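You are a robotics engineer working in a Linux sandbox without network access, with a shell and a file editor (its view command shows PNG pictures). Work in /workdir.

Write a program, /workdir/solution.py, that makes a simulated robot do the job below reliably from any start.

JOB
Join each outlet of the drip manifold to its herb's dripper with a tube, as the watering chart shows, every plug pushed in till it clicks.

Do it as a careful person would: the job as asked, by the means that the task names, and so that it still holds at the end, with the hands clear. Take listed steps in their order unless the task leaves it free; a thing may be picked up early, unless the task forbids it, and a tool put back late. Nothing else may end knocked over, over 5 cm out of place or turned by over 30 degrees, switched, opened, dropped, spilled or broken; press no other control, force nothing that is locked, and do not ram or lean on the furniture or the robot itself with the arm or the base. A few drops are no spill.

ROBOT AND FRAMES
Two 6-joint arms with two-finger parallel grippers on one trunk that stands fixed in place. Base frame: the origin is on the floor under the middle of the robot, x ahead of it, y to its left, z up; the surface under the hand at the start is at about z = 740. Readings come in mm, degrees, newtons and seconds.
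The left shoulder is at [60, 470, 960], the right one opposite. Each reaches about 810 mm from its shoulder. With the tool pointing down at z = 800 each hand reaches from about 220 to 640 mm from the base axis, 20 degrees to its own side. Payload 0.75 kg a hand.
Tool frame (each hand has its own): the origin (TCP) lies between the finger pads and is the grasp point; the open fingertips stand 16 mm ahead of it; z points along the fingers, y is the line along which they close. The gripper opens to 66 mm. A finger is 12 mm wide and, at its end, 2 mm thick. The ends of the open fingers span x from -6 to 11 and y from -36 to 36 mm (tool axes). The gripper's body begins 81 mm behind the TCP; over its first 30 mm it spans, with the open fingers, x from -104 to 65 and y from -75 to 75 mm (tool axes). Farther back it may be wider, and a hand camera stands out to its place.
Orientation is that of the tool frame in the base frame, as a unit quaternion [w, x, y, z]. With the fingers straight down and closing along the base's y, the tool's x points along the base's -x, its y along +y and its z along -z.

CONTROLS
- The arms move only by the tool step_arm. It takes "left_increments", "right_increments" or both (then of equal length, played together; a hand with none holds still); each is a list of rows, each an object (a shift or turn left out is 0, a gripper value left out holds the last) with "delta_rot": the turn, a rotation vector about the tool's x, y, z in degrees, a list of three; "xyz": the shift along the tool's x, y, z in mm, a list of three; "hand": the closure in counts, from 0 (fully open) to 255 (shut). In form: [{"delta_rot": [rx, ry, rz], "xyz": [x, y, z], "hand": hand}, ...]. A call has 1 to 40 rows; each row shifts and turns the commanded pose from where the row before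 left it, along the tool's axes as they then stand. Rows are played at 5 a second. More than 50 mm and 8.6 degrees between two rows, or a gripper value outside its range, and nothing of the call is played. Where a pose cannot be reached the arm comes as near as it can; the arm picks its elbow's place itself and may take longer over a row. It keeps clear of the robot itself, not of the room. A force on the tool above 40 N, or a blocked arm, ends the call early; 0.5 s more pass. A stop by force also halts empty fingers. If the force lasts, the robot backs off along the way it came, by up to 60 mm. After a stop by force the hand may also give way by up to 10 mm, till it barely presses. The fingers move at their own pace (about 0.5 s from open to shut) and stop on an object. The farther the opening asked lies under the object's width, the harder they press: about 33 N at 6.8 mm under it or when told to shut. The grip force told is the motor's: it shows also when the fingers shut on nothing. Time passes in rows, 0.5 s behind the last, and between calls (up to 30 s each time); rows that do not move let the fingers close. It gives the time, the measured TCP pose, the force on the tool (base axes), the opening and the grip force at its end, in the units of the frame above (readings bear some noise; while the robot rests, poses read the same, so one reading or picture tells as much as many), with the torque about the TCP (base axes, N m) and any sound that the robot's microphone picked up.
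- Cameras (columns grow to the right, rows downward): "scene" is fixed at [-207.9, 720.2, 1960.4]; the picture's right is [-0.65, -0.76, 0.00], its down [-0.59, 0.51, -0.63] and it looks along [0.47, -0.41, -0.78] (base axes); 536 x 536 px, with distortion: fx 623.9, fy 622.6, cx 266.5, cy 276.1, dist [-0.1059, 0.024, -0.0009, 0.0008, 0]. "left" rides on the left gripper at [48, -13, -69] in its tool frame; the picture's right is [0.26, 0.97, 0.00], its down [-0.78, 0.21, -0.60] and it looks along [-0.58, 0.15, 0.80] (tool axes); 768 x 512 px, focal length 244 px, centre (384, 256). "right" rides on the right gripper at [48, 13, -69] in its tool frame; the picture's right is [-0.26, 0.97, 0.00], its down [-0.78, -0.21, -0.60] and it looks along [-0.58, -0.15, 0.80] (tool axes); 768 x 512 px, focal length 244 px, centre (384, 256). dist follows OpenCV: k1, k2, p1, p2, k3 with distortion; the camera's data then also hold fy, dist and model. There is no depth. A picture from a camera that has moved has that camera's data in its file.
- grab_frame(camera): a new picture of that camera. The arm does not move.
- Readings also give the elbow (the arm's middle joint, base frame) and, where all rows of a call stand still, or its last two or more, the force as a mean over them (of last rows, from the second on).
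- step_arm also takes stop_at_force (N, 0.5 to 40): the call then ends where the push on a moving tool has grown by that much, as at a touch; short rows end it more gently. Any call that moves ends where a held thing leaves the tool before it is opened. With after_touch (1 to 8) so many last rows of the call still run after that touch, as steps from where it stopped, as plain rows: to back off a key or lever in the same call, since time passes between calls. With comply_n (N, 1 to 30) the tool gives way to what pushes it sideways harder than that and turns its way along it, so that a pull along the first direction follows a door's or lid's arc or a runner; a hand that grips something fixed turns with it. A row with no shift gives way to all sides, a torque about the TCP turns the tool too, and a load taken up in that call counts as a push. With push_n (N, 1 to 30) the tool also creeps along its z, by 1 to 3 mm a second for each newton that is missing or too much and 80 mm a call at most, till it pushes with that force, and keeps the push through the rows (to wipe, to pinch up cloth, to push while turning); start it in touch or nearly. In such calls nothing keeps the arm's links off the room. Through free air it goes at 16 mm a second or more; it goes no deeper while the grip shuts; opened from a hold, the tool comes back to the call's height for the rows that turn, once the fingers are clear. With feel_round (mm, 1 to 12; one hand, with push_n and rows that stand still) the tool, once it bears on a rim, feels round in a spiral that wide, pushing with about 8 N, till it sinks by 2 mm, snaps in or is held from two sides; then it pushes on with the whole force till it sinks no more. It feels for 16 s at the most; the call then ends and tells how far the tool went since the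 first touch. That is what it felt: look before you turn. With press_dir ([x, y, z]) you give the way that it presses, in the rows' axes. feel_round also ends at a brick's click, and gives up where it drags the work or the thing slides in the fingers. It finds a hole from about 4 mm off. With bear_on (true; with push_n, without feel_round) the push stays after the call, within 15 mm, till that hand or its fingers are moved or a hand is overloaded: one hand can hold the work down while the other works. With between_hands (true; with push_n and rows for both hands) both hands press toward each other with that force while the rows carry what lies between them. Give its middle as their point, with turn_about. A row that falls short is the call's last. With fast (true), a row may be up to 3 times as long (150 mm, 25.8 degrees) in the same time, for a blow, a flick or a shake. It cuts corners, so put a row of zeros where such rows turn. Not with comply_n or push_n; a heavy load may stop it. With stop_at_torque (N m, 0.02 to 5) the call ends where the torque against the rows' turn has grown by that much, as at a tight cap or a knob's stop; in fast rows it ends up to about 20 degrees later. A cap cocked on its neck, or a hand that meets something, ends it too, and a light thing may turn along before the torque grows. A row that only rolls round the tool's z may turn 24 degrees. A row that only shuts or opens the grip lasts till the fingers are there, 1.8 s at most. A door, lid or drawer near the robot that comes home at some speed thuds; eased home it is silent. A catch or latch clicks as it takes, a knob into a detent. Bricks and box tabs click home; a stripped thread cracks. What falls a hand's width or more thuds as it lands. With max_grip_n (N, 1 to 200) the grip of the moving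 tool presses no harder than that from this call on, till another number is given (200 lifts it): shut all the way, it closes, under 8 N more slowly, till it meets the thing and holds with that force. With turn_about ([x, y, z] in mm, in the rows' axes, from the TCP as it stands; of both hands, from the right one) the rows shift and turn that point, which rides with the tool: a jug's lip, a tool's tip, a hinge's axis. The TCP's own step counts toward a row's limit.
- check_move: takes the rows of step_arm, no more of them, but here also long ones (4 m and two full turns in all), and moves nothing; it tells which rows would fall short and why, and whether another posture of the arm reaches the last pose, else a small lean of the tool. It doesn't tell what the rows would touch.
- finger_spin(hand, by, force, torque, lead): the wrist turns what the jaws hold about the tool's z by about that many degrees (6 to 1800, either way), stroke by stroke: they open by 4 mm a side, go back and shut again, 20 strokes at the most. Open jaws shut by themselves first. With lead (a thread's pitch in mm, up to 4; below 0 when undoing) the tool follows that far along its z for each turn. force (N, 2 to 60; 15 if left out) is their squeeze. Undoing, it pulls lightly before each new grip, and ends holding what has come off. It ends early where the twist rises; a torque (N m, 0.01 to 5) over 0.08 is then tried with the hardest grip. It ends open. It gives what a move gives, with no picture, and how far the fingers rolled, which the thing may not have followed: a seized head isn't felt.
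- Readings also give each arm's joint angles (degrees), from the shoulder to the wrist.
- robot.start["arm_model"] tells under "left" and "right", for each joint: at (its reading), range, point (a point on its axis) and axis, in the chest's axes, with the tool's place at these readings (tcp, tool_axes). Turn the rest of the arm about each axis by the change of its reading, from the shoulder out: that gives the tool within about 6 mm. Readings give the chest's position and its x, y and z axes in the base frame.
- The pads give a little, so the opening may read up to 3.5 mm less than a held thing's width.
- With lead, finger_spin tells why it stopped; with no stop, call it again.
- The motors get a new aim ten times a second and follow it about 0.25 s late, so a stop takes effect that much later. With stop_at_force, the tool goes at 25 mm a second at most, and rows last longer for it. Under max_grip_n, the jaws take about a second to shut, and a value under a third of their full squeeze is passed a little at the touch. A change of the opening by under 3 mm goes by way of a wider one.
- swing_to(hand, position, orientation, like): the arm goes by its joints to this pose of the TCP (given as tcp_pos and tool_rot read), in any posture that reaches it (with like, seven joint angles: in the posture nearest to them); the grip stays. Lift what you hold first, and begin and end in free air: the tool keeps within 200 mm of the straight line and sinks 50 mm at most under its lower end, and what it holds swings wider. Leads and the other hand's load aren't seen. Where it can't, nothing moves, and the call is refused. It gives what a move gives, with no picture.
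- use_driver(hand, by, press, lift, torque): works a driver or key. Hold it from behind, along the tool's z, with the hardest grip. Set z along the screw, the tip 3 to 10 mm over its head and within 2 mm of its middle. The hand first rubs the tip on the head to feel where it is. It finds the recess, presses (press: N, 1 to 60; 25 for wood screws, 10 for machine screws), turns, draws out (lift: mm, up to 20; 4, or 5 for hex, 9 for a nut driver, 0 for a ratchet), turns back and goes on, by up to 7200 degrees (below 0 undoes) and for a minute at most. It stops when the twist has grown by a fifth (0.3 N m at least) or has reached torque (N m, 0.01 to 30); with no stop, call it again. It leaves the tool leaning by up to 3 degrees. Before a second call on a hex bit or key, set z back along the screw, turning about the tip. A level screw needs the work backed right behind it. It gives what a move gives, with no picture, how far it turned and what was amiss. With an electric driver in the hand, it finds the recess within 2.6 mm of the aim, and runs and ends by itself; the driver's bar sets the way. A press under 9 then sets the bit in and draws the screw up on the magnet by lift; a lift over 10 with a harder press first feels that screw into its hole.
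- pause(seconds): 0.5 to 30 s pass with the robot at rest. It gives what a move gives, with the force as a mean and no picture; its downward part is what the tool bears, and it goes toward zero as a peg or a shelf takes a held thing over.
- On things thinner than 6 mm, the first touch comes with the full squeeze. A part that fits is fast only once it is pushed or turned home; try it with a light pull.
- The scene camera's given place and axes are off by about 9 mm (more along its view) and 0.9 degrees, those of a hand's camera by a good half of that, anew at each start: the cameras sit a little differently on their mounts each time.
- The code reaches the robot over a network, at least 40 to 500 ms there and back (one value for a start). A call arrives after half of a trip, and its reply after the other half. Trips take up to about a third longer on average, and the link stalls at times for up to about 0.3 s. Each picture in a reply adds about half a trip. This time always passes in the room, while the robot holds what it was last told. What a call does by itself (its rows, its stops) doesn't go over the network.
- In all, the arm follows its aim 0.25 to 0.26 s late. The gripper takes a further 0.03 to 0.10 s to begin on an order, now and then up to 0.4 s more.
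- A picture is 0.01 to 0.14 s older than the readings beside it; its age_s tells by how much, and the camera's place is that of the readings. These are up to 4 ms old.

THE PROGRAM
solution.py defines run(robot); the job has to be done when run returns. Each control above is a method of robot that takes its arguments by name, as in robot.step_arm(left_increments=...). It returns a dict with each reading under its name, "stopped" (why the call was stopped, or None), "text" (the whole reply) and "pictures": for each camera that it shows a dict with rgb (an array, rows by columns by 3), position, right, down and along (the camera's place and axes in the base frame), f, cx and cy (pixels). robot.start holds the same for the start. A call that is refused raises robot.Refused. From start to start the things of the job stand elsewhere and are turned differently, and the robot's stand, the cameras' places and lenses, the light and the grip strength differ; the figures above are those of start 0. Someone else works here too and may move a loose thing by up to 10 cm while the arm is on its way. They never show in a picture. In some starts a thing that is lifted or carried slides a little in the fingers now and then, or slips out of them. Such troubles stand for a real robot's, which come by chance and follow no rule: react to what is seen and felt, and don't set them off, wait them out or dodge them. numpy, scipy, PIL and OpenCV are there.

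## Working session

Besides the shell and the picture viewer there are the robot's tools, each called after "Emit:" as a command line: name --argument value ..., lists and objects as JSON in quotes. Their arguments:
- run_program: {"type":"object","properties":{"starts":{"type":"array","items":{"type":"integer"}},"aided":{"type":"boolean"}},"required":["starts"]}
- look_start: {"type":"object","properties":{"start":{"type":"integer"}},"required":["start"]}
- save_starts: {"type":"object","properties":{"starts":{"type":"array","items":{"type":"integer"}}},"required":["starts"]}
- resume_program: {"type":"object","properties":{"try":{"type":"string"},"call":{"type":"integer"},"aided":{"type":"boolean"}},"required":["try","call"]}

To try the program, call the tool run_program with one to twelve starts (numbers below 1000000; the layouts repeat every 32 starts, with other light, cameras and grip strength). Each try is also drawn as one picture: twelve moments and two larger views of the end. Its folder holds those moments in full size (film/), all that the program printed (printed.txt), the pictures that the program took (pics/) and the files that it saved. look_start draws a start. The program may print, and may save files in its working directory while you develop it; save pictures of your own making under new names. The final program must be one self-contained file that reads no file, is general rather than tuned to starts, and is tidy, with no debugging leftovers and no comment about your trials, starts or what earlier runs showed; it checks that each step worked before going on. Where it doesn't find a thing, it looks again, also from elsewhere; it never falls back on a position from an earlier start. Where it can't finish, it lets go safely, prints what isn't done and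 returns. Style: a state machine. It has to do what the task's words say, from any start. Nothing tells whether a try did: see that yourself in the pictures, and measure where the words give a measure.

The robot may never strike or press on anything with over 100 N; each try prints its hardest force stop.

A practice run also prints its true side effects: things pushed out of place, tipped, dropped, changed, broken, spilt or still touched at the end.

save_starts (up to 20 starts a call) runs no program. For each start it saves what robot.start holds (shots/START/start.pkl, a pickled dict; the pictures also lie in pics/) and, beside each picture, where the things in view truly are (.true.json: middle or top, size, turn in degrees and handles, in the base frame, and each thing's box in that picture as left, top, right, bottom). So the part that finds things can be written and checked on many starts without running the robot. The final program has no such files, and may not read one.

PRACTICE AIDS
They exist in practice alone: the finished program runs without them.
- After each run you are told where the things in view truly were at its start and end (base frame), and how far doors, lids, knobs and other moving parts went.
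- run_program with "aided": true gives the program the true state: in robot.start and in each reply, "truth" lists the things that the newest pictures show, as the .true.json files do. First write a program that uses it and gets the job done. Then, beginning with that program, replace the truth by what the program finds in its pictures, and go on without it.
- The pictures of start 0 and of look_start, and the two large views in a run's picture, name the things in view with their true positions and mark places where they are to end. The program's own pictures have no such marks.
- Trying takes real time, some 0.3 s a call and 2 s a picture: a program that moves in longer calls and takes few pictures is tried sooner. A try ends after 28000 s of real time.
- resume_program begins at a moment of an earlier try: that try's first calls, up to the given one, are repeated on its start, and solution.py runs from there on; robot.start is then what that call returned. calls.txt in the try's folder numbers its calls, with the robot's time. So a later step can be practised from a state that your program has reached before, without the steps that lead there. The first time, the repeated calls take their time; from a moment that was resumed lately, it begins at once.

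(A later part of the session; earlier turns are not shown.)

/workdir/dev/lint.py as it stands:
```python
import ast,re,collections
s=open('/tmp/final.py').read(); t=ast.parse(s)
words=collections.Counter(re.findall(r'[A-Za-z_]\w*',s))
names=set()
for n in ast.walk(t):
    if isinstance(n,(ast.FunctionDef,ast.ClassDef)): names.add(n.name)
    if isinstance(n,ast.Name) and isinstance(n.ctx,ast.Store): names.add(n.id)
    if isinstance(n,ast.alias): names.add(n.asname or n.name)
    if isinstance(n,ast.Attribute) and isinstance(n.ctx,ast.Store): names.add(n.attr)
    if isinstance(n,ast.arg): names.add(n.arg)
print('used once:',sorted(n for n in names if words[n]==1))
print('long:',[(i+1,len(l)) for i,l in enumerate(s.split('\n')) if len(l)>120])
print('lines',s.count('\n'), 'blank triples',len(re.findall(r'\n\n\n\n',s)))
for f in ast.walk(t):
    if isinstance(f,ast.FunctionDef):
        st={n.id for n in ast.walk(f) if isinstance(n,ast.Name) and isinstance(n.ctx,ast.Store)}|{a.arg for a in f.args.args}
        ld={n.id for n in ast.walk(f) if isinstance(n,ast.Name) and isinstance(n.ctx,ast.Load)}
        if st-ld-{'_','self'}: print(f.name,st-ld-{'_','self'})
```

```bash
cd /workdir/dev; ls src; cat src/z_dev.py; cat mk.sh; head -5 src/c_picture.py; tail -5 src/b_arm.py; wc -l src/*.py
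```

```text
a_head.py
b_arm.py
c_picture.py
d_sockets.py
e_plugs.py
f_chart.py
g_tubes.py
h_rows.py
k_poses.py
m_job.py
z_dev.py


# ---- development wrapper (not part of the final program)
import pickle, traceback, sys, time as _time
np.set_printoptions(precision=1, suppress=True, linewidth=200)
RESUME = None
STOP_CALL, STOP_SETBACKS, STOP_TUBES, EXPERIMENTS, TROUBLE = 900, 12, 6, 0, False
_EXP = [0]
_OUT = open('out.txt', 'w'); _LOG = []; _N = [0, 0, 0.0]; _T0 = _time.time()
def say(*a): _OUT.write(' '.join(map(str, a)) + '\n'); _OUT.flush()
_print = print
def print(*a): _print(f'[{_N[0]}]', *(str(x)[:70] for x in a)); say('!!', *a)
class _Proxy:
    def __init__(s, r): s.r, s.start, s.Refused, s.truth = r, r.start, r.Refused, None
    def __getattr__(s, n):
        f = getattr(s.r, n)
        def g(**k):
            r = f(**k); _N[0] += 1
            if n == 'grab_frame':
                _N[1] += 1; s.truth = r.get('truth')
            else:
                s.last = r; _N[2] = r['time']; t = f'{_N[0]} t={r["time"]:.0f}'
                for side in ('left', 'right'):
                    if side + '_increments' in k:
                        t += f" {side[0]}{len(k[side + '_increments'])} {np.array(r[side + '_tcp_pos']).round().astype(int)} F={np.array(r[side + '_wrist_force']).round().astype(int)} w={r[side + '_gripper_width']}"
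                extra = [l for l in r['text'].split('\n') if not l.startswith(('time', 'left_', 'right_', 'chest', 'left joints', 'right joints'))]
                say(t, *extra)
                if r.get('heard') and 'snap' not in str(r['heard']): _print(f"[{_N[0]}] heard", r.get('heard'))
            return r
        return g
def _plain(v):
    if isinstance(v, Plug): return ('Plug', v.__dict__)
    return v
def _rich(v):
    return Plug(**v[1]) if isinstance(v, tuple) and v and isinstance(v[0], str) else v
def _state(job):
    d = {k: v for k, v in job.__dict__.items() if k not in ('robot', 'advance', 'left', 'right', 'arms', 'rows', 'outlets', 'drippers')}
    return dict(job={k: _plain(v) for k, v in d.items()}, arms={a.side: {k: _plain(v) for k, v in a.__dict__.items() if k not in ('robot', 'partner')} for a in job.arms},
                rows=[(r.middle, r.azimuth, set(r.taken)) for r in job.rows])
def _restore(job, d):
    for k, v in d['job'].items(): setattr(job, k, _rich(v))
    for a in job.arms: a.__dict__.update({k: _rich(v) for k, v in d['arms'][a.side].items()})
    for r, v in zip(job.rows, d['rows']): r.middle, r.azimuth, r.taken = v
def _spy(name, fmt, owner=None):
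    f = getattr(owner, name) if owner else globals()[name]
    def g(*a, **k):
        r = f(*a, **k)
        try: say('   ', name, fmt(r, *a, **k))
        except Exception as e: say('    spy failed', name, repr(e))
        return r
    if owner: setattr(owner, name, g)
    else: globals()[name] = g
_pl = lambda p: f'{p.middle} {np.round(p.axis * 100).astype(int)} q={p.quality:.2f}'
_spy('plugs_in_air', lambda r, *a: '; '.join(map(_pl, r)) + ' exp ' + _pl(a[1]))
_spy('merged', lambda r, *a: _pl(r))
_spy('plug_in_hand', lambda r, *a: ' exp '.join(f'{r.middle} pitch {r.pitch:.0f} q={r.quality:.2f}' for r in (r, a[1])))
_TOP = []
_spy('socket_top', lambda r, *a: _TOP.insert(0, r) or f'{r} moved {r - a[2]}')
_spy('follow_row', lambda r, *a: f'{a[1].middle} {a[1].azimuth:.1f}')
_spy('plugs_on_table', lambda r, *a: '; '.join(map(_pl, r)))
_spy('best_pick', lambda r, *a: f'{_pl(r.plug)} -> {r.point} tail {r.tail} open {r.opening} cost {r.cost:.1f} z {np.round(r.axes[:, 2] * 100)}' if r else 'none', Job)
_spy('calibrate_joints', lambda r, *a: ' '.join(str(x.offsets) for x in a[0]) + ' ' + ' '.join(f'{x.middle} {x.azimuth:.0f}' for x in a[1:3]))
_spy('adjust', lambda r, *a: f'n={len(r)} med={np.median(r):.2f} p80={np.percentile(r, 80):.2f}')
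_spy('match_labels', lambda r, *a: r)
_spy('settle', lambda r, *a, **k: a[0].position - a[1], Arm)
def _tip(a): return (a.load.carried_by(*a.pose).along(STEM_TIP) - _TOP[0]) @ about_z(azimuth_of(a.axes[:, 2]))
_spy('sightings', lambda r, *a: f'{a[1].name} {[n for n, _ in r]}')
_spy('sits_in', lambda r, *a: f'{a[1]} {r}')
def run(robot):
    rb = _Proxy(robot); job = Job(rb); state = State.SURVEY; states = {}
    look = Arm.look
    def look2(s):
        p = look(s); say(f'{_N[0]} PIC {_N[1] - 1} {s.side}', *[(*map(int, t['centre']), t['tilt']) for t in rb.truth or [] if t['name'] == 'tube plug' and t['centre'][2] > 845])
        _LOG.append(dict(call=_N[0], side=s.side, joints=p.joints, opening=p.opening, focal=p.focal, centre=p.centre, truth=rb.truth)); return p
    Arm.look = look2
    import os, re
    number = int(re.findall(r'start(\d+)', os.getcwd() + ' start99')[0]); say('cwd', os.getcwd())
    rng = np.random.default_rng(int(abs(robot.start['left_tcp_pos'][0]) * 10))
    bear = Arm.bear_down
    def bear2(a, rest, depth, wiggle=0.0):
        if not _TOP: return bear(a, rest, depth, wiggle)
        t0, c0 = _tip(a), a.clicked; bear(a, rest, depth, wiggle)
        say('    BEAR', a.side[0], 'd' if _TOP[0][2] > 805 else 'o', f'{depth:.0f} {wiggle}', 'snap' if a.clicked and not c0 else '----', 'before', t0, 'after', _tip(a), 'F', rb.last[a.side + '_wrist_force'], a.load.middle, round(a.load.pitch), 'az', round(azimuth_of(a.axes[:, 2])))
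    Arm.bear_down = bear2
    feel = feel_into_hole
    def feel2(a):
        t0, n0 = _tip(a), _N[0]; feel(a)
        say('    FEEL', a.side[0], 'd' if _TOP[0][2] > 805 else 'o', 'snap' if a.clicked else '----', 'calls', _N[0] - n0, 'before', t0, 'after', _tip(a), a.load.middle, round(a.load.pitch), 'az', round(azimuth_of(a.axes[:, 2])))
    globals()['feel_into_hole'] = feel2
    def slip(a):
        load = a.load; say('FORCED SLIP', a.side); _print(f'[{_N[0]}] forced slip', a.side)
        a.open_to(30); a.rest(1); a.open_to(0); a.load = load
    done = set()
    def trouble(state):
        count = len(job.outlets.taken)
        if not TROUBLE or job.outlet is None or not job.open_ends: return
        if 'half' not in done and count >= 1 and job.half_done and state is State.PRESENT and job.loaded:
            done.add('half'); slip(job.loaded[0])
        elif 'whole' not in done and count >= 2 and not job.half_done and state is State.TAKE and job.loaded and number % 2:
            done.add('whole'); slip(job.loaded[0])
        elif 'moved' not in done and count >= 2 and not job.half_done and state is State.CARRY and not number % 2:
            done.add('moved'); job.drippers.middle = job.drippers.middle + [-12, 22]; _print(f'[{_N[0]}] forced shift')
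    if RESUME:
        name, d = pickle.load(open(f'/workdir/runs/{RESUME[0]}/log.pkl', 'rb'))[1][RESUME[1]]
        _restore(job, d); state = State[name]; _N[0] = RESUME[1]
    advance = job.advance
    def advance2(state):
        if _N[0] > STOP_CALL or job.setbacks > STOP_SETBACKS or (STOP_TUBES < 6 and len(job.outlets.taken) >= STOP_TUBES): _print('dev stop'); return State.DONE
        trouble(state)
        if state is State.TAKE and not job.half_done: say('MEET', variant(MEETINGS, job.repeats), job.repeats)
        states[_N[0]] = (state.name, pickle.loads(pickle.dumps(_state(job))))
        say(f'== {state.name} call {_N[0]} outlet {job.outlet} real {_time.time() - _T0:.0f}'); return advance(state)
    job.advance = advance2
    try:
        job.run(state)
    except Exception:
        say(traceback.format_exc()); _print(traceback.format_exc()[-600:])
    states[10 ** 6] = ('DONE', _state(job))
    _print('taken', sorted(job.outlets.taken), sorted(job.drippers.taken), f'calls {_N[0]} pics {_N[1]} t {_N[2]:.0f} real {_time.time() - _T0:.0f}')
    pickle.dump((_LOG, states), open('log.pkl', 'wb'))
#!/bin/bash
# mk.sh [final | RUN CALL]
cd /workdir
if [ "$1" = final ]; then cat dev/src/[a-y]_*.py > solution.py
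else cat dev/src/[a-z]_*.py > solution.py; [ -n "$1" ] && sed -i "s/^RESUME = None/RESUME = ('$1', $2)/" solution.py; fi
python -m py_compile solution.py && wc -l solution.py

# ---------------------------------------------------------------------------------- pictures

TABLE_SHADE = (1.0, 0.95, 0.895)

        for arm in arms:
            arm.aim = arm.aim + gains[arm] * (arm.joints - goals[arm])
    return reply


    90 src/a_head.py
   278 src/b_arm.py
   148 src/c_picture.py
   190 src/d_sockets.py
   285 src/e_plugs.py
   106 src/f_chart.py
   187 src/g_tubes.py
    85 src/h_rows.py
   236 src/k_poses.py
   563 src/m_job.py
   120 src/z_dev.py
  2288 total
```

```bash
cd /workdir/dev; sed -i '1{/^$/d}' src/c_picture.py; sed -i 's/= 900, 12, 6, 0, False/= 1500, 20, 6, 0, False/' src/z_dev.py; cat src/[a-y]_*.py > /tmp/final.py; python lint.py; ./mk.sh; cp -r src src_040; cat src/m_job.py
```

```text
used once: ['carry', 'check', 'choose', 'fetch', 'let_go', 'locate', 'recover', 'survey', 'unplug']
long: []
lines 2167 blank triples 0
2287 solution.py
# --------------------------------------------------------------------------------------- job

MOST_SETBACKS, MOST_REPEATS, MOST_STOPS, MOST_CHECKS = 20, 3, 4, 3
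SOCKET_LOOKS = ((0, 0, 0), (-60, 0, 25), (10, 25, 20), (10, -25, 20))
PLUG_LOOKS = ((0, 0, 35), (0, 45, 65), (0, -45, 85), (-30, 0, -15))
STEM_SHIFTS = (0, 0, 2.5, -2)
TAUT_FORCE, LOWEST_TAKE, NEAREST_TAKE, LEAST_RATING = 12.5, 885.0, 45.0, 3.7

# How the hands meet: the azimuth and change of pitch of the one that lets the plug hang,
# then the azimuths from which the other one first looks at that plug and then grips it.
MEETINGS = ((60, -20, 80, 35), (75, 0, 80, 45), (75, 0, 90, 75), (90, 15, 80, 40))


class State(Enum):
    SURVEY = auto()
    CHOOSE = auto()
    FETCH = auto()
    PRESENT = auto()
    TAKE = auto()
    SWAP = auto()
    CARRY = auto()
    INSERT = auto()
    LOCATE = auto()
    UNPLUG = auto()
    RECOVER = auto()
    LET_GO = auto()
    CHECK = auto()
    DONE = auto()


class Job:
    """The state machine. Each state's method does its step, checks it and gives the next state.

    links gives the dripper of each outlet, and outlet is the one that is being worked on.
    The right hand plugs the drippers from number split on, the left hand all other sockets.
    setbacks counts what has gone wrong with it, repeats what has since the last step ahead.
    hanging is where its free plug is expected, and hoist how far from the usual place it has to be held.
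    """

    def __init__(self, robot):
        self.robot = robot
        self.arms = self.left, self.right = Arm(robot, "left"), Arm(robot, "right")
        self.left.partner, self.right.partner = self.right, self.left
        self.rows = self.outlets, self.drippers = outlet_row(), dripper_row()
        self.links, self.chart_stand, self.split = {}, None, 3
        self.outlet, self.hanging, self.hoist = None, None, np.zeros(3)
        self.setbacks = self.repeats = self.checks = 0
        self.abandoned, self.failed_picks = set(), []

    def run(self, state=State.SURVEY):
        while state is not State.DONE:
            state = self.advance(state)
        self.report()

    def advance(self, state):
        try:
            return getattr(self, state.name.lower())()
        except (Setback, ValueError, self.robot.Refused) as setback:
            print(f"{state.name}: {setback}")
            return self.answer_to(setback)

    def answer_to(self, setback):
        """The state that deals with a setback. After too many, the tube is laid down and left."""
        self.setbacks += 1
        self.repeats += 1
        if self.setbacks > MOST_SETBACKS + 3 or self.stops > MOST_STOPS:
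            return State.DONE
        if self.setbacks >= MOST_SETBACKS or self.stops == MOST_STOPS or isinstance(setback, Tangle):
            return State.LET_GO
        if isinstance(setback, Blocked) and len(self.loaded) == 2 and not self.half_done:
            return State.SWAP
        return State.LOCATE if isinstance(setback, Moved) and self.repeats > 1 else State.RECOVER

    @property
    def stops(self):
        return max(arm.stops for arm in self.arms)

    def report(self):
        if not self.links:
            print("Not done: the chart and the sockets were not made out, so no tube is plugged in.")
        for outlet, dripper in sorted(self.links.items()):
            if outlet not in self.outlets.taken or dripper not in self.drippers.taken:
                print(f"Not done: outlet {outlet + 1} is not joined to its dripper.")

    # ---- where the work on the present tube stands

    @property
    def ends(self):
        """Hand, row and number for each of the tube's sockets, in the order of work."""
        dripper = self.links[self.outlet]
        return ((self.right if dripper >= self.split else self.left, self.drippers, dripper),
                (self.left, self.outlets, self.outlet))

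    @property
    def open_ends(self):
        return [(arm, row, number) for arm, row, number in self.ends if number not in row.taken]

    @property
    def half_done(self):
        return len(self.open_ends) == 1

    @property
    def inserter(self):
        return self.open_ends[0][0]

    @property
    def loaded(self):
        return [arm for arm in self.arms if arm.holds]

    @property
    def giver(self):
        if not self.loaded:
            raise Setback("the tube has slipped from the hand")
        return self.loaded[0]

    def socket_for(self, arm):
        """The next socket that this hand plugs; None if it only has to hold the tube."""
        return next(((row, number) for owner, row, number in self.open_ends if owner is arm), None)

    def suits(self, arm, load, by_plug):
        """Whether the hand can do its share with this hold."""
        if self.socket_for(arm) is None:
            return not by_plug and load.middle[0] - PAD_MIDDLE < LONGEST_GOOD_TAIL
        return by_plug and approach(arm, load, *self.socket_for(arm)) is not None

    def is_ready(self, arm):
        return arm.holds and self.suits(arm, arm.load, arm.by_plug)

    def inserting_azimuth(self):
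        arm, row, number = self.open_ends[0]
        if not self.is_ready(arm):
            raise Setback(f"the plug does not get to its {row.name} as it sits in the {arm.side} hand")
        return approach(arm, arm.load, row, number)

    def next_step(self):
        """The step that follows from what is plugged in and what the hands hold."""
        if not self.links:
            return State.SURVEY
        if self.outlet is None or not self.open_ends:
            return State.CHOOSE
        if not self.loaded:
            return State.UNPLUG if self.half_done else State.FETCH
        if self.half_done:
            return State.CARRY if self.is_ready(self.inserter) else State.PRESENT
        if len(self.loaded) == 1:
            return State.PRESENT
        return State.CARRY if all(map(self.is_ready, self.arms)) else State.SWAP

    def is_seated(self, picture, plug):
        """Whether a plug that was found in this picture is one of those that sit in their sockets."""
        sight = plug.middle - picture.position
        seats = [row.sockets()[n] + SEAT_HEIGHT * UP - picture.position for row in self.rows for n in row.taken]
        return any(angle_between(sight, seat) < 3.5 and norm(sight) > 0.6 * norm(seat) for seat in seats)

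    def require_hold(self, *arms):
        for arm in arms:
            if not arm.holds:
                raise Setback(f"the {'plug' if arm.by_plug else 'tube'} has slipped from the {arm.side} hand")

    def require_seat(self, arm, row, number):
        if has_come_free([arm.look()], row, number):
            row.taken.discard(number)
            raise Setback(f"the plug has come out of {row.name} {number + 1}")

    # ---- the states, each with its helpers

    def survey(self):
        """Calibrates the hands on the sockets, and reads the chart and the labels."""
        shift = variant(VIEW_SHIFTS, self.setbacks)
        pictures, labels = {arm: [] for arm in self.arms}, []
        for arm in self.arms:
            arm.offsets, arm.tool_shift = np.zeros(6), np.zeros(3)
        play({arm: [{"hand": 0}] for arm in self.arms})
        for index in range(2):
            travel({arm: view_pose(TABLE_VIEWS[arm.side][index], shift) for arm in self.arms})
            for arm in self.arms:
                pictures[arm].append(arm.look())
        for arm in (self.right, self.left):
            calibrate_colours(arm, pictures[arm])
            for view in ROW_VIEWS[arm.side]:
                arm.move(arm.eased(*view_pose(view, shift)))
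                pictures[arm].append(arm.look())
            arm.move(arm.eased(*view_pose(LABEL_VIEWS[arm.side], shift)))
            labels.append(arm.look())
            if arm is self.right:
                arm.move(arm.eased(*view_pose(CHART_VIEW, shift)))
                chart = arm.look()
            park(arm)
            calibrate_mount(arm, pictures[arm] + labels[-1:])
        calibrate_joints(self.arms, *self.rows, pictures[self.right] + pictures[self.left])
        for picture in labels + [chart]:
            picture.place()
        self.chart_stand = find_chart(chart)
        self.links = match_labels(chart_words(chart, self.chart_stand), labels, self.drippers)
        self.split = max((3, 4, 2, 5, 1), key=self.drippers_in_reach)
        return State.CHOOSE

    def drippers_in_reach(self, split):
        """In how many ways the hands get at their drippers when these are shared out like this."""
        return sum(approach(self.right if number >= split else self.left, plug_grip(pitch), self.drippers, number)
                   is not None for number in range(6) for pitch in (57, 67))

    def choose(self):
        """Picks the next link. Each hand works outward from the middle, so no tube is in its way."""
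        outlet_of = {dripper: outlet for outlet, dripper in self.links.items()}
        for dripper in (*range(self.split, 6), *reversed(range(self.split))):
            self.outlet = outlet_of[dripper]
            if self.open_ends and self.outlet not in self.abandoned:
                self.setbacks = self.repeats = self.left.stops = self.right.stops = 0
                return self.next_step()
        self.outlet = None
        return State.CHECK if self.checks < MOST_CHECKS else State.DONE

    def drawback(self, arm, pick):
        """What speaks against a pick beyond its own cost: extra steps, failures there, a long reach."""
        suited = self.suits(arm, pick.load(pick.pose(0)), pick.by_plug)
        failures = sum(norm(pick.point - point) < 20 for point in self.failed_picks)
        return 2 * (not suited) + 2.5 * failures + max(pick.point[0] - 400, 0) / 400

    def best_pick(self, picture, earlier=None, reach=np.inf):
        """The best way to grip a loose tube in the picture, or None; it keeps close to an earlier one."""
        obstacles = Obstacles(self.rows, self.chart_stand)
        picks = [pick for plug in plugs_on_table(picture, earlier and earlier.plug.middle, reach)
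                 if obstacles.clearance(plug.middle[None]) > 3 and not self.is_seated(picture, plug)
                 for pick in ways_to_pick(picture, plug)]
        for pick in picks:
            pick.cost += self.drawback(picture.arm, pick)
            if earlier:
                pick.cost += norm(pick.point - earlier.point) / 20 + norm(turn_of(pick.axes.T @ earlier.axes)) / 20
        return next((pick for pick in sorted(picks, key=lambda pick: pick.cost)
                     if can_pick(picture.arm, pick, obstacles)), None)

    def search(self):
        """The hand that has found a loose tube, and its way to grip it. It grows less choosy with each look."""
        places = [(arm, view) for arm in (self.inserter.partner, self.inserter)
                  for view in TABLE_VIEWS[arm.side] + MIDDLE_VIEWS[arm.side]]
        found = []
        for looks, (arm, view) in enumerate(places):
            park(arm.partner)
            arm.open_to(FULL_OPENING)
            arm.move(arm.eased(*view_pose(view, variant(VIEW_SHIFTS, self.repeats))))
            pick = self.best_pick(arm.look())
            found = sorted(found + [(arm, pick)] * bool(pick), key=lambda entry: entry[1].cost)
            if found and found[0][1].cost < 1 + 3 * min(looks, 1) + looks:
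                break
        if not found:
            raise Setback("no tube is found that can be gripped")
        return found[0]

    def fetch(self):
        """A hand grips a tube, by a plug or a little behind it, and lifts it."""
        arm, pick = self.search()
        park(arm.partner)
        for gap, reach in ((90, 60), (30, 22)):
            if gap > 50 or pick.tail < LONGEST_GOOD_TAIL:
                arm.move(arm.eased(*pick.viewing_pose(gap)))
                picture = arm.look()
                closer = self.best_pick(picture, pick, reach)
                if closer is None and is_gone(picture, pick.plug):
                    raise Setback("the tube is not where it was")
                pick = closer or pick
        self.failed_picks.append(pick.point)
        shut_on(arm, pick)
        if not arm.holds:
            raise Setback("the fingers have not shut on one tube")
        arm.move(pick.pose(40), arm.eased(*shifted(pick.pose(0), [-20, 0, 200])),
                 inward_pose(arm, (330, pick.point[1], 1170), 25, 10 if pick.by_plug else 30), step=30)
        self.require_hold(arm)
        self.failed_picks.pop()
        self.repeats, self.hoist = 0, np.zeros(3)
        if pick.by_plug:
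            arm.load = plug_in_hand(arm.look(), arm.load)
        return self.next_step()

    def present(self):
        """The hand that has the tube holds the next plug where the other hand can take over.

        That is the plug at the far end, or the near one once the far one is plugged in.
        """
        giver = self.giver
        if self.half_done:
            outlet, dripper = self.outlets.sockets()[self.outlet], self.drippers.sockets()[self.links[self.outlet]]
            place = np.array([outlet[0] - 80, min(0.65 * dripper[1] + 0.35 * outlet[1], 190), 905])
            pitch = min(giver.load.pitch, TUBE_PITCH) - variant((0, 12, -8, 20), self.repeats + giver.by_plug)
            pose = first_with_room(giver, (upright(giver.load, place + [0, giver.sign * aside, 0], azimuth, pitch)
                                           for aside in (0, 30, 60) for azimuth in -giver.sign * (85 + LEEWAY)))
            giver.move(giver.eased(*shifted(pose, 90 * UP)), pose, step=25)
            self.hanging = Plug(giver.load.carried_by(*pose).middle, -UP)
        else:
            azimuth, change = variant(MEETINGS, self.repeats)[:2]
            pitch, drop = (20, 250) if giver.by_plug else (np.interp(giver.load.middle[0], (70, 110), (40, 20)), 220)
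            place = np.clip(self.outlets.middle[0] - 115, 290, 310), 65 * giver.sign, 1195
            pose = inward_pose(giver, place + self.hoist, azimuth, pitch + change + self.hoist[2] / 4)
            if self.repeats:
                giver.move(inward_pose(giver, (330, 220 * giver.sign, 1195), 50, pitch), step=30)
            giver.move(pose, step=30)
            self.hanging = Plug(pose[0] - self.hoist + 66 * heading(-giver.sign * azimuth) - drop * UP, -UP)
        self.require_hold(giver)
        return State.TAKE

    def presented_plug(self, picture):
        """The plug in the picture that is likeliest to be the presented one, or None."""
        giver, reach = picture.arm.partner, 70 if self.half_done else 140
        top = giver.position[2] - max(100, 0.8 * giver.load.middle[0] + 30)
        low, high = (860, np.inf) if self.half_done else (805, top)
        found = [(plug, tube_likeness(picture, plug)) for plug in plugs_in_air(picture, self.hanging, reach)
                 if low < plug.middle[2] < high and plug.axis[2] < -0.45 and not self.is_seated(picture, plug)]
        sights = [plug.middle - picture.position for plug, tube in found
                  if plug.quality > 0.75 and plug.axis[2] < -0.65 and tube > 0.45]
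        if not self.half_done and any(angle_between(*pair) > 6 for pair in combinations(sights, 2)):
            raise Tangle("two tubes hang from the hand")
        rated = [(3 * plug.quality + 2 * tube - 2 * plug.axis[2] - norm(plug.middle - self.hanging.middle) / reach,
                  plug) for plug, tube in found if tube > 0.2]
        rating, plug = max(rated, key=lambda entry: entry[0], default=(0, None))
        return plug if self.half_done or rating > LEAST_RATING else None

    def hanging_plug(self, arm, azimuths):
        """The presented plug as the free hand finds it."""
        for shift in PLUG_LOOKS:
            arm.move(pose_facing(arm, self.hanging.middle + about_z(azimuths[0]) @ shift, azimuths, 110))
            self.require_hold(arm.partner)
            plug = self.presented_plug(arm.look())
            if plug:
                return plug if self.half_done else self.clear_of_manifold(still_plug(arm, plug, 70))
        raise Setback("no hanging plug is found")

    def clear_of_manifold(self, plug):
        """Passes a hanging plug that can be taken there; any other has to be held higher or farther back."""
        room = (self.outlets.middle - plug.middle[:2]) @ heading(self.outlets.azimuth + 90)[:2]
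        change = (room < NEAREST_TAKE) * (room - 75), 0, (plug.middle[2] < LOWEST_TAKE) * 0.6 * (940 - plug.middle[2])
        before, self.hoist = self.hoist, np.clip(self.hoist + change, -40, 80)
        if norm(self.hoist - before) > 8:
            raise Setback("the plug hangs too near the manifold")
        return plug

    def take(self):
        """The free hand grips the presented plug, which it has seen from two sides, or the tube above it."""
        giver, arm = self.giver, self.giver.partner
        aside, ahead = (70, 85) if self.half_done else variant(MEETINGS, self.repeats)[2:]
        azimuths, sides = (-arm.sign * (azimuth + LEEWAY) for azimuth in (ahead, aside))
        if self.half_done and giver.by_plug:
            take_tube(arm, giver.load.carried_by(*giver.pose), (44, 50, BEST_TAIL), azimuths)
        else:
            arm.open_to(FULL_OPENING)
            plug = self.hanging_plug(arm, sides)
            arm.move(pose_facing(arm, plug.middle, sides, 60), step=25)
            side_view = sight_plug(arm, Plug(plug.middle, unit(2 * plug.axis - UP)), 60)
            if self.socket_for(arm):
                best = 60 if self.half_done else 68
                grips = map(plug_grip, sorted(GRIP_PITCHES, key=lambda pitch: abs(pitch - best)))
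                grips = [grip for grip in grips if self.suits(arm, grip, True)]
                take_plug(arm, side_view, grips, azimuths)
            else:
                arm.move(pose_facing(arm, side_view[1].middle, azimuths, 40), step=25)
                plug = merged([side_view, sight_plug(arm, side_view[1], 30)])
                take_tube(arm, plug, [BEST_TAIL], azimuths)
        if not self.is_ready(arm):
            arm.load = None
            raise Setback("the plug sits badly between the fingers")
        if self.half_done:
            giver.open_to(36)
            park(giver)
        else:
            arm.move(arm.eased(*shifted(arm.pose, [0, 60 * arm.sign, 0])), step=25)
        self.repeats, self.hoist = 0, np.zeros(3)
        return self.next_step()

    def way_to_socket(self, arm, row, number):
        """Places from the front of the table to near a socket, round the tubes that are plugged in."""
        top, front = row.sockets()[number], self.outlets.middle[0] - 75
        if row is self.outlets:
            return [np.array([front, top[1], 905]), top + 90 * UP - 30 * heading(row.azimuth + 90)]
        near = top + 75 * UP - 45 * heading(row.azimuth + 90 - arm.sign * row.slants[0])
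        taken = [each.sockets()[n][1] for each in self.rows for n in each.taken]
        aside = arm.sign * max(arm.sign * y + 60 for y in taken + [top[1] - 20 * arm.sign])
        return [np.array([front, aside, 950]), np.array([near[0], aside, 925]), near]

    def lead_through(self, places, azimuth, pitch):
        """The inserter takes its plug through these places; a hand that holds the other end comes along."""
        arm, escort, legs = self.inserter, self.inserter.partner, []
        for place in places:
            pose = arm.eased(*upright(arm.load, place, azimuth, pitch))
            legs.append({arm: pose, escort: escort_pose(escort, pose)} if escort.holds else {arm: pose})
        if escort.holds and escort.position[2] < arm.position[2]:
            legs.insert(0, side_by_side(arm, escort))
        travel(*legs, step=25)

    def draw_back(self):
        """Takes a plug that is on its way to a dripper back to the front of the table."""
        if not self.half_done and self.inserter.position[0] > self.outlets.middle[0] - 20:
            way = self.way_to_socket(*self.open_ends[0])
            self.lead_through(way[::-1], azimuth_of(self.inserter.axes[:, 2]), 45)

    def swap(self):
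        """A hand whose hold does not suit, or that is caught, lets go, so that its end hangs from the other."""
        other, keeper = sorted(self.arms, key=lambda arm: (self.is_ready(arm), arm is not self.inserter))
        try:
            self.draw_back()
            passing = [side_by_side(keeper, other)] if keeper.position[2] < other.position[2] else []
            travel(*passing, side_by_side(other, keeper), step=25)
        finally:
            if keeper.holds:
                other.open_to(TAKING_OPENING)
        self.require_hold(keeper)
        park(other)
        return State.PRESENT

    def carry(self):
        """The plug is brought to where the camera has a good view of its socket."""
        arm, row, number = self.open_ends[0]
        azimuth, way = self.inserting_azimuth(), self.way_to_socket(arm, row, number)
        if self.half_done:
            park(arm.partner)
        if norm((arm.position - way[-1])[:2]) < 80 and arm.position[2] < way[-1][2] + 50:
            way = way[-1:]
        way[-1] = way[-1] + about_z(azimuth) @ variant(SOCKET_LOOKS, self.repeats)
        carriers = self.loaded
        self.lead_through(way, azimuth, 38 if row is self.outlets else min(arm.load.pitch, 55))
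        self.require_hold(*carriers)
        if not self.half_done and min(self.left.force, self.right.force) > TAUT_FORCE:
            raise Blocked("the tube is taut between the hands")
        return State.INSERT

    def insert(self):
        """The hand pushes its plug into the socket till it clicks, and lets go."""
        arm, row, number = self.open_ends[0]
        pictures, top = [arm.look()], row.sockets()[number]
        arm.load = plug_in_hand(pictures[0], arm.load)
        if row is self.outlets:
            follow_row(pictures, row, [block_fit(pictures[0])])
            if norm(row.sockets()[number] - top) > 25:
                raise Setback("the manifold has been moved")
        top, azimuth = row.sockets()[number], self.inserting_azimuth()
        arm.move(arm.eased(*pose_over(arm, top - 10 * heading(azimuth), azimuth, 28, min(arm.load.pitch, 55))), step=15)
        pictures.append(arm.look())
        self.require_hold(arm)
        arm.load = plug_in_hand(pictures[-1], arm.load)
        azimuth = self.inserting_azimuth()
        top = socket_top(pictures, row, top, 10)
        push_home(arm, top + variant(STEM_SHIFTS, self.repeats) * heading(azimuth), azimuth)
        row.taken.add(number)
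        self.repeats = 0
        arm.open_to(row.finger_room)
        clear = shifted(arm.pose, 12 * UP - 40 * heading(azimuth))
        arm.move(arm.eased(*clear), step=10)
        arm.move(arm.eased(*shifted(clear, 40 * UP - 60 * heading(azimuth))))
        if "pop" in arm.heard:
            self.require_seat(arm, row, number)
        return self.next_step()

    def locate(self):
        """The hand looks from two places before the manifold where the row of sockets has got to."""
        arm, row, _ = self.open_ends[0]
        self.draw_back()
        pictures = []
        for aside in (30, -30):
            place = np.array([self.outlets.middle[0] - 70, row.middle[1] + arm.sign * aside, row.height + 130])
            self.lead_through([place], -arm.sign * 15, 22)
            pictures.append(arm.look())
        follow_row(pictures, row, [block_fit(picture) for picture in pictures if row is self.outlets])
        return State.RECOVER

    def unplug(self):
        """The loose end of a half-plugged tube may lie out of reach, so the tube is taken by its other plug."""
        arm, row, number = next(end for end in self.ends if end not in self.open_ends)
        seated = Plug(row.sockets()[number] + SEAT_HEIGHT * UP, -UP)
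        grip = plug_grip(variant((59, 53, 65, 47), self.repeats))
        azimuth = approach(arm, grip, row, number)
        if azimuth is None:
            raise Setback(f"the {arm.side} hand does not get at {row.name} {number + 1}")
        park(arm.partner)
        arm.open_to(row.finger_room)

        def beside(rise, back, pitch=None):
            return arm.eased(*upright(grip, seated.middle + rise * UP - back * heading(azimuth), azimuth, pitch))

        way = self.way_to_socket(arm, row, number)[:-1]
        arm.move(*(arm.eased(*upright(grip, place, azimuth, 45)) for place in way), beside(70, 75, 40), step=25)
        self.require_seat(arm, row, number)
        arm.move(beside(12, 40), step=25)
        seen = sight_plug(arm, seated, 25)[1]
        seated.middle[:2] = seen.middle[:2]
        arm.settle(*upright(grip, seated.middle, azimuth), tolerance=2, step=10)
        expected = seated.seen_from(*arm.pose).between_pads()
        arm.open_to(0)
        arm.relax()
        arm.load, arm.by_plug = replace(expected, quality=0), True
        if not (arm.holds and pull_up(arm) and arm.holds):
            arm.load = None
            raise Setback("the plug does not come out")
        row.taken.discard(number)
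        arm.move(beside(150, 10, 50), beside(330, 60, 35), step=20)
        self.require_hold(arm)
        arm.load = plug_in_hand(arm.look(), arm.load)
        self.repeats = 0
        return self.next_step()

    def park_empty_hands(self):
        for arm in self.arms:
            if not arm.holds:
                arm.open_to(max(arm.opening, 27))
                park(arm)

    def recover(self):
        """Hands without a hold get out of the way. A step that keeps failing is begun with a new grip."""
        self.left.rest(1)
        self.park_empty_hands()
        state = self.next_step()
        if self.repeats <= MOST_REPEATS:
            return state
        self.repeats = 0
        if state is State.CARRY:
            return State.PRESENT if self.half_done else State.SWAP
        return State.LET_GO

    def lay_down(self, arm):
        """Lays a free tube out on the hand's own side, or the end of a plugged one before the manifold."""
        if self.half_done:
            x, y = self.outlets.middle[0] - 100, self.outlets.middle[1] + 40 * arm.sign
            way = [((x, y, 940), 60, 20), ((x, y, 815), 80, 0)]
        else:
            y = self.drippers.middle[1] + 320 * arm.sign
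            way = [((330, y, 1150), 25, 30), ((520, y, 980), 15, 25), ((335, y, 805), 15, 0)]
        arm.move(*(inward_pose(arm, *stop) for stop in way), step=25)

    def let_go(self):
        """Lays down what the hands hold, to begin this tube anew or to leave it undone."""
        try:
            self.park_empty_hands()
            if len(self.loaded) == 2:
                self.swap()
            for arm in self.loaded:
                self.lay_down(arm)
        finally:
            for arm in self.loaded:
                arm.open_to(30)
        self.park_empty_hands()
        if self.stops >= MOST_STOPS or self.setbacks >= MOST_SETBACKS and self.outlet is None:
            return State.DONE
        if self.setbacks >= MOST_SETBACKS:
            self.abandoned.add(self.outlet)
            self.outlet = None
        return self.next_step()

    def check(self):
        """Looks whether a socket has come free again, and leaves the hands clear."""
        self.checks += 1
        x, y = self.outlets.middle
        pictures = []
        for arm in self.arms:
            park(arm.partner)
            arm.open_to(FULL_OPENING)
            arm.move(inward_pose(arm, (x - 115, y + 70 * arm.sign, 950), 20, 30))
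            pictures.append(arm.look())
        park(self.right)
        freed = [(row, number) for row in self.rows for number in row.taken if has_come_free(pictures, row, number)]
        for row, number in freed:
            row.taken.discard(number)
        return State.CHOOSE if freed else State.DONE


def run(robot):
    Job(robot).run()
```

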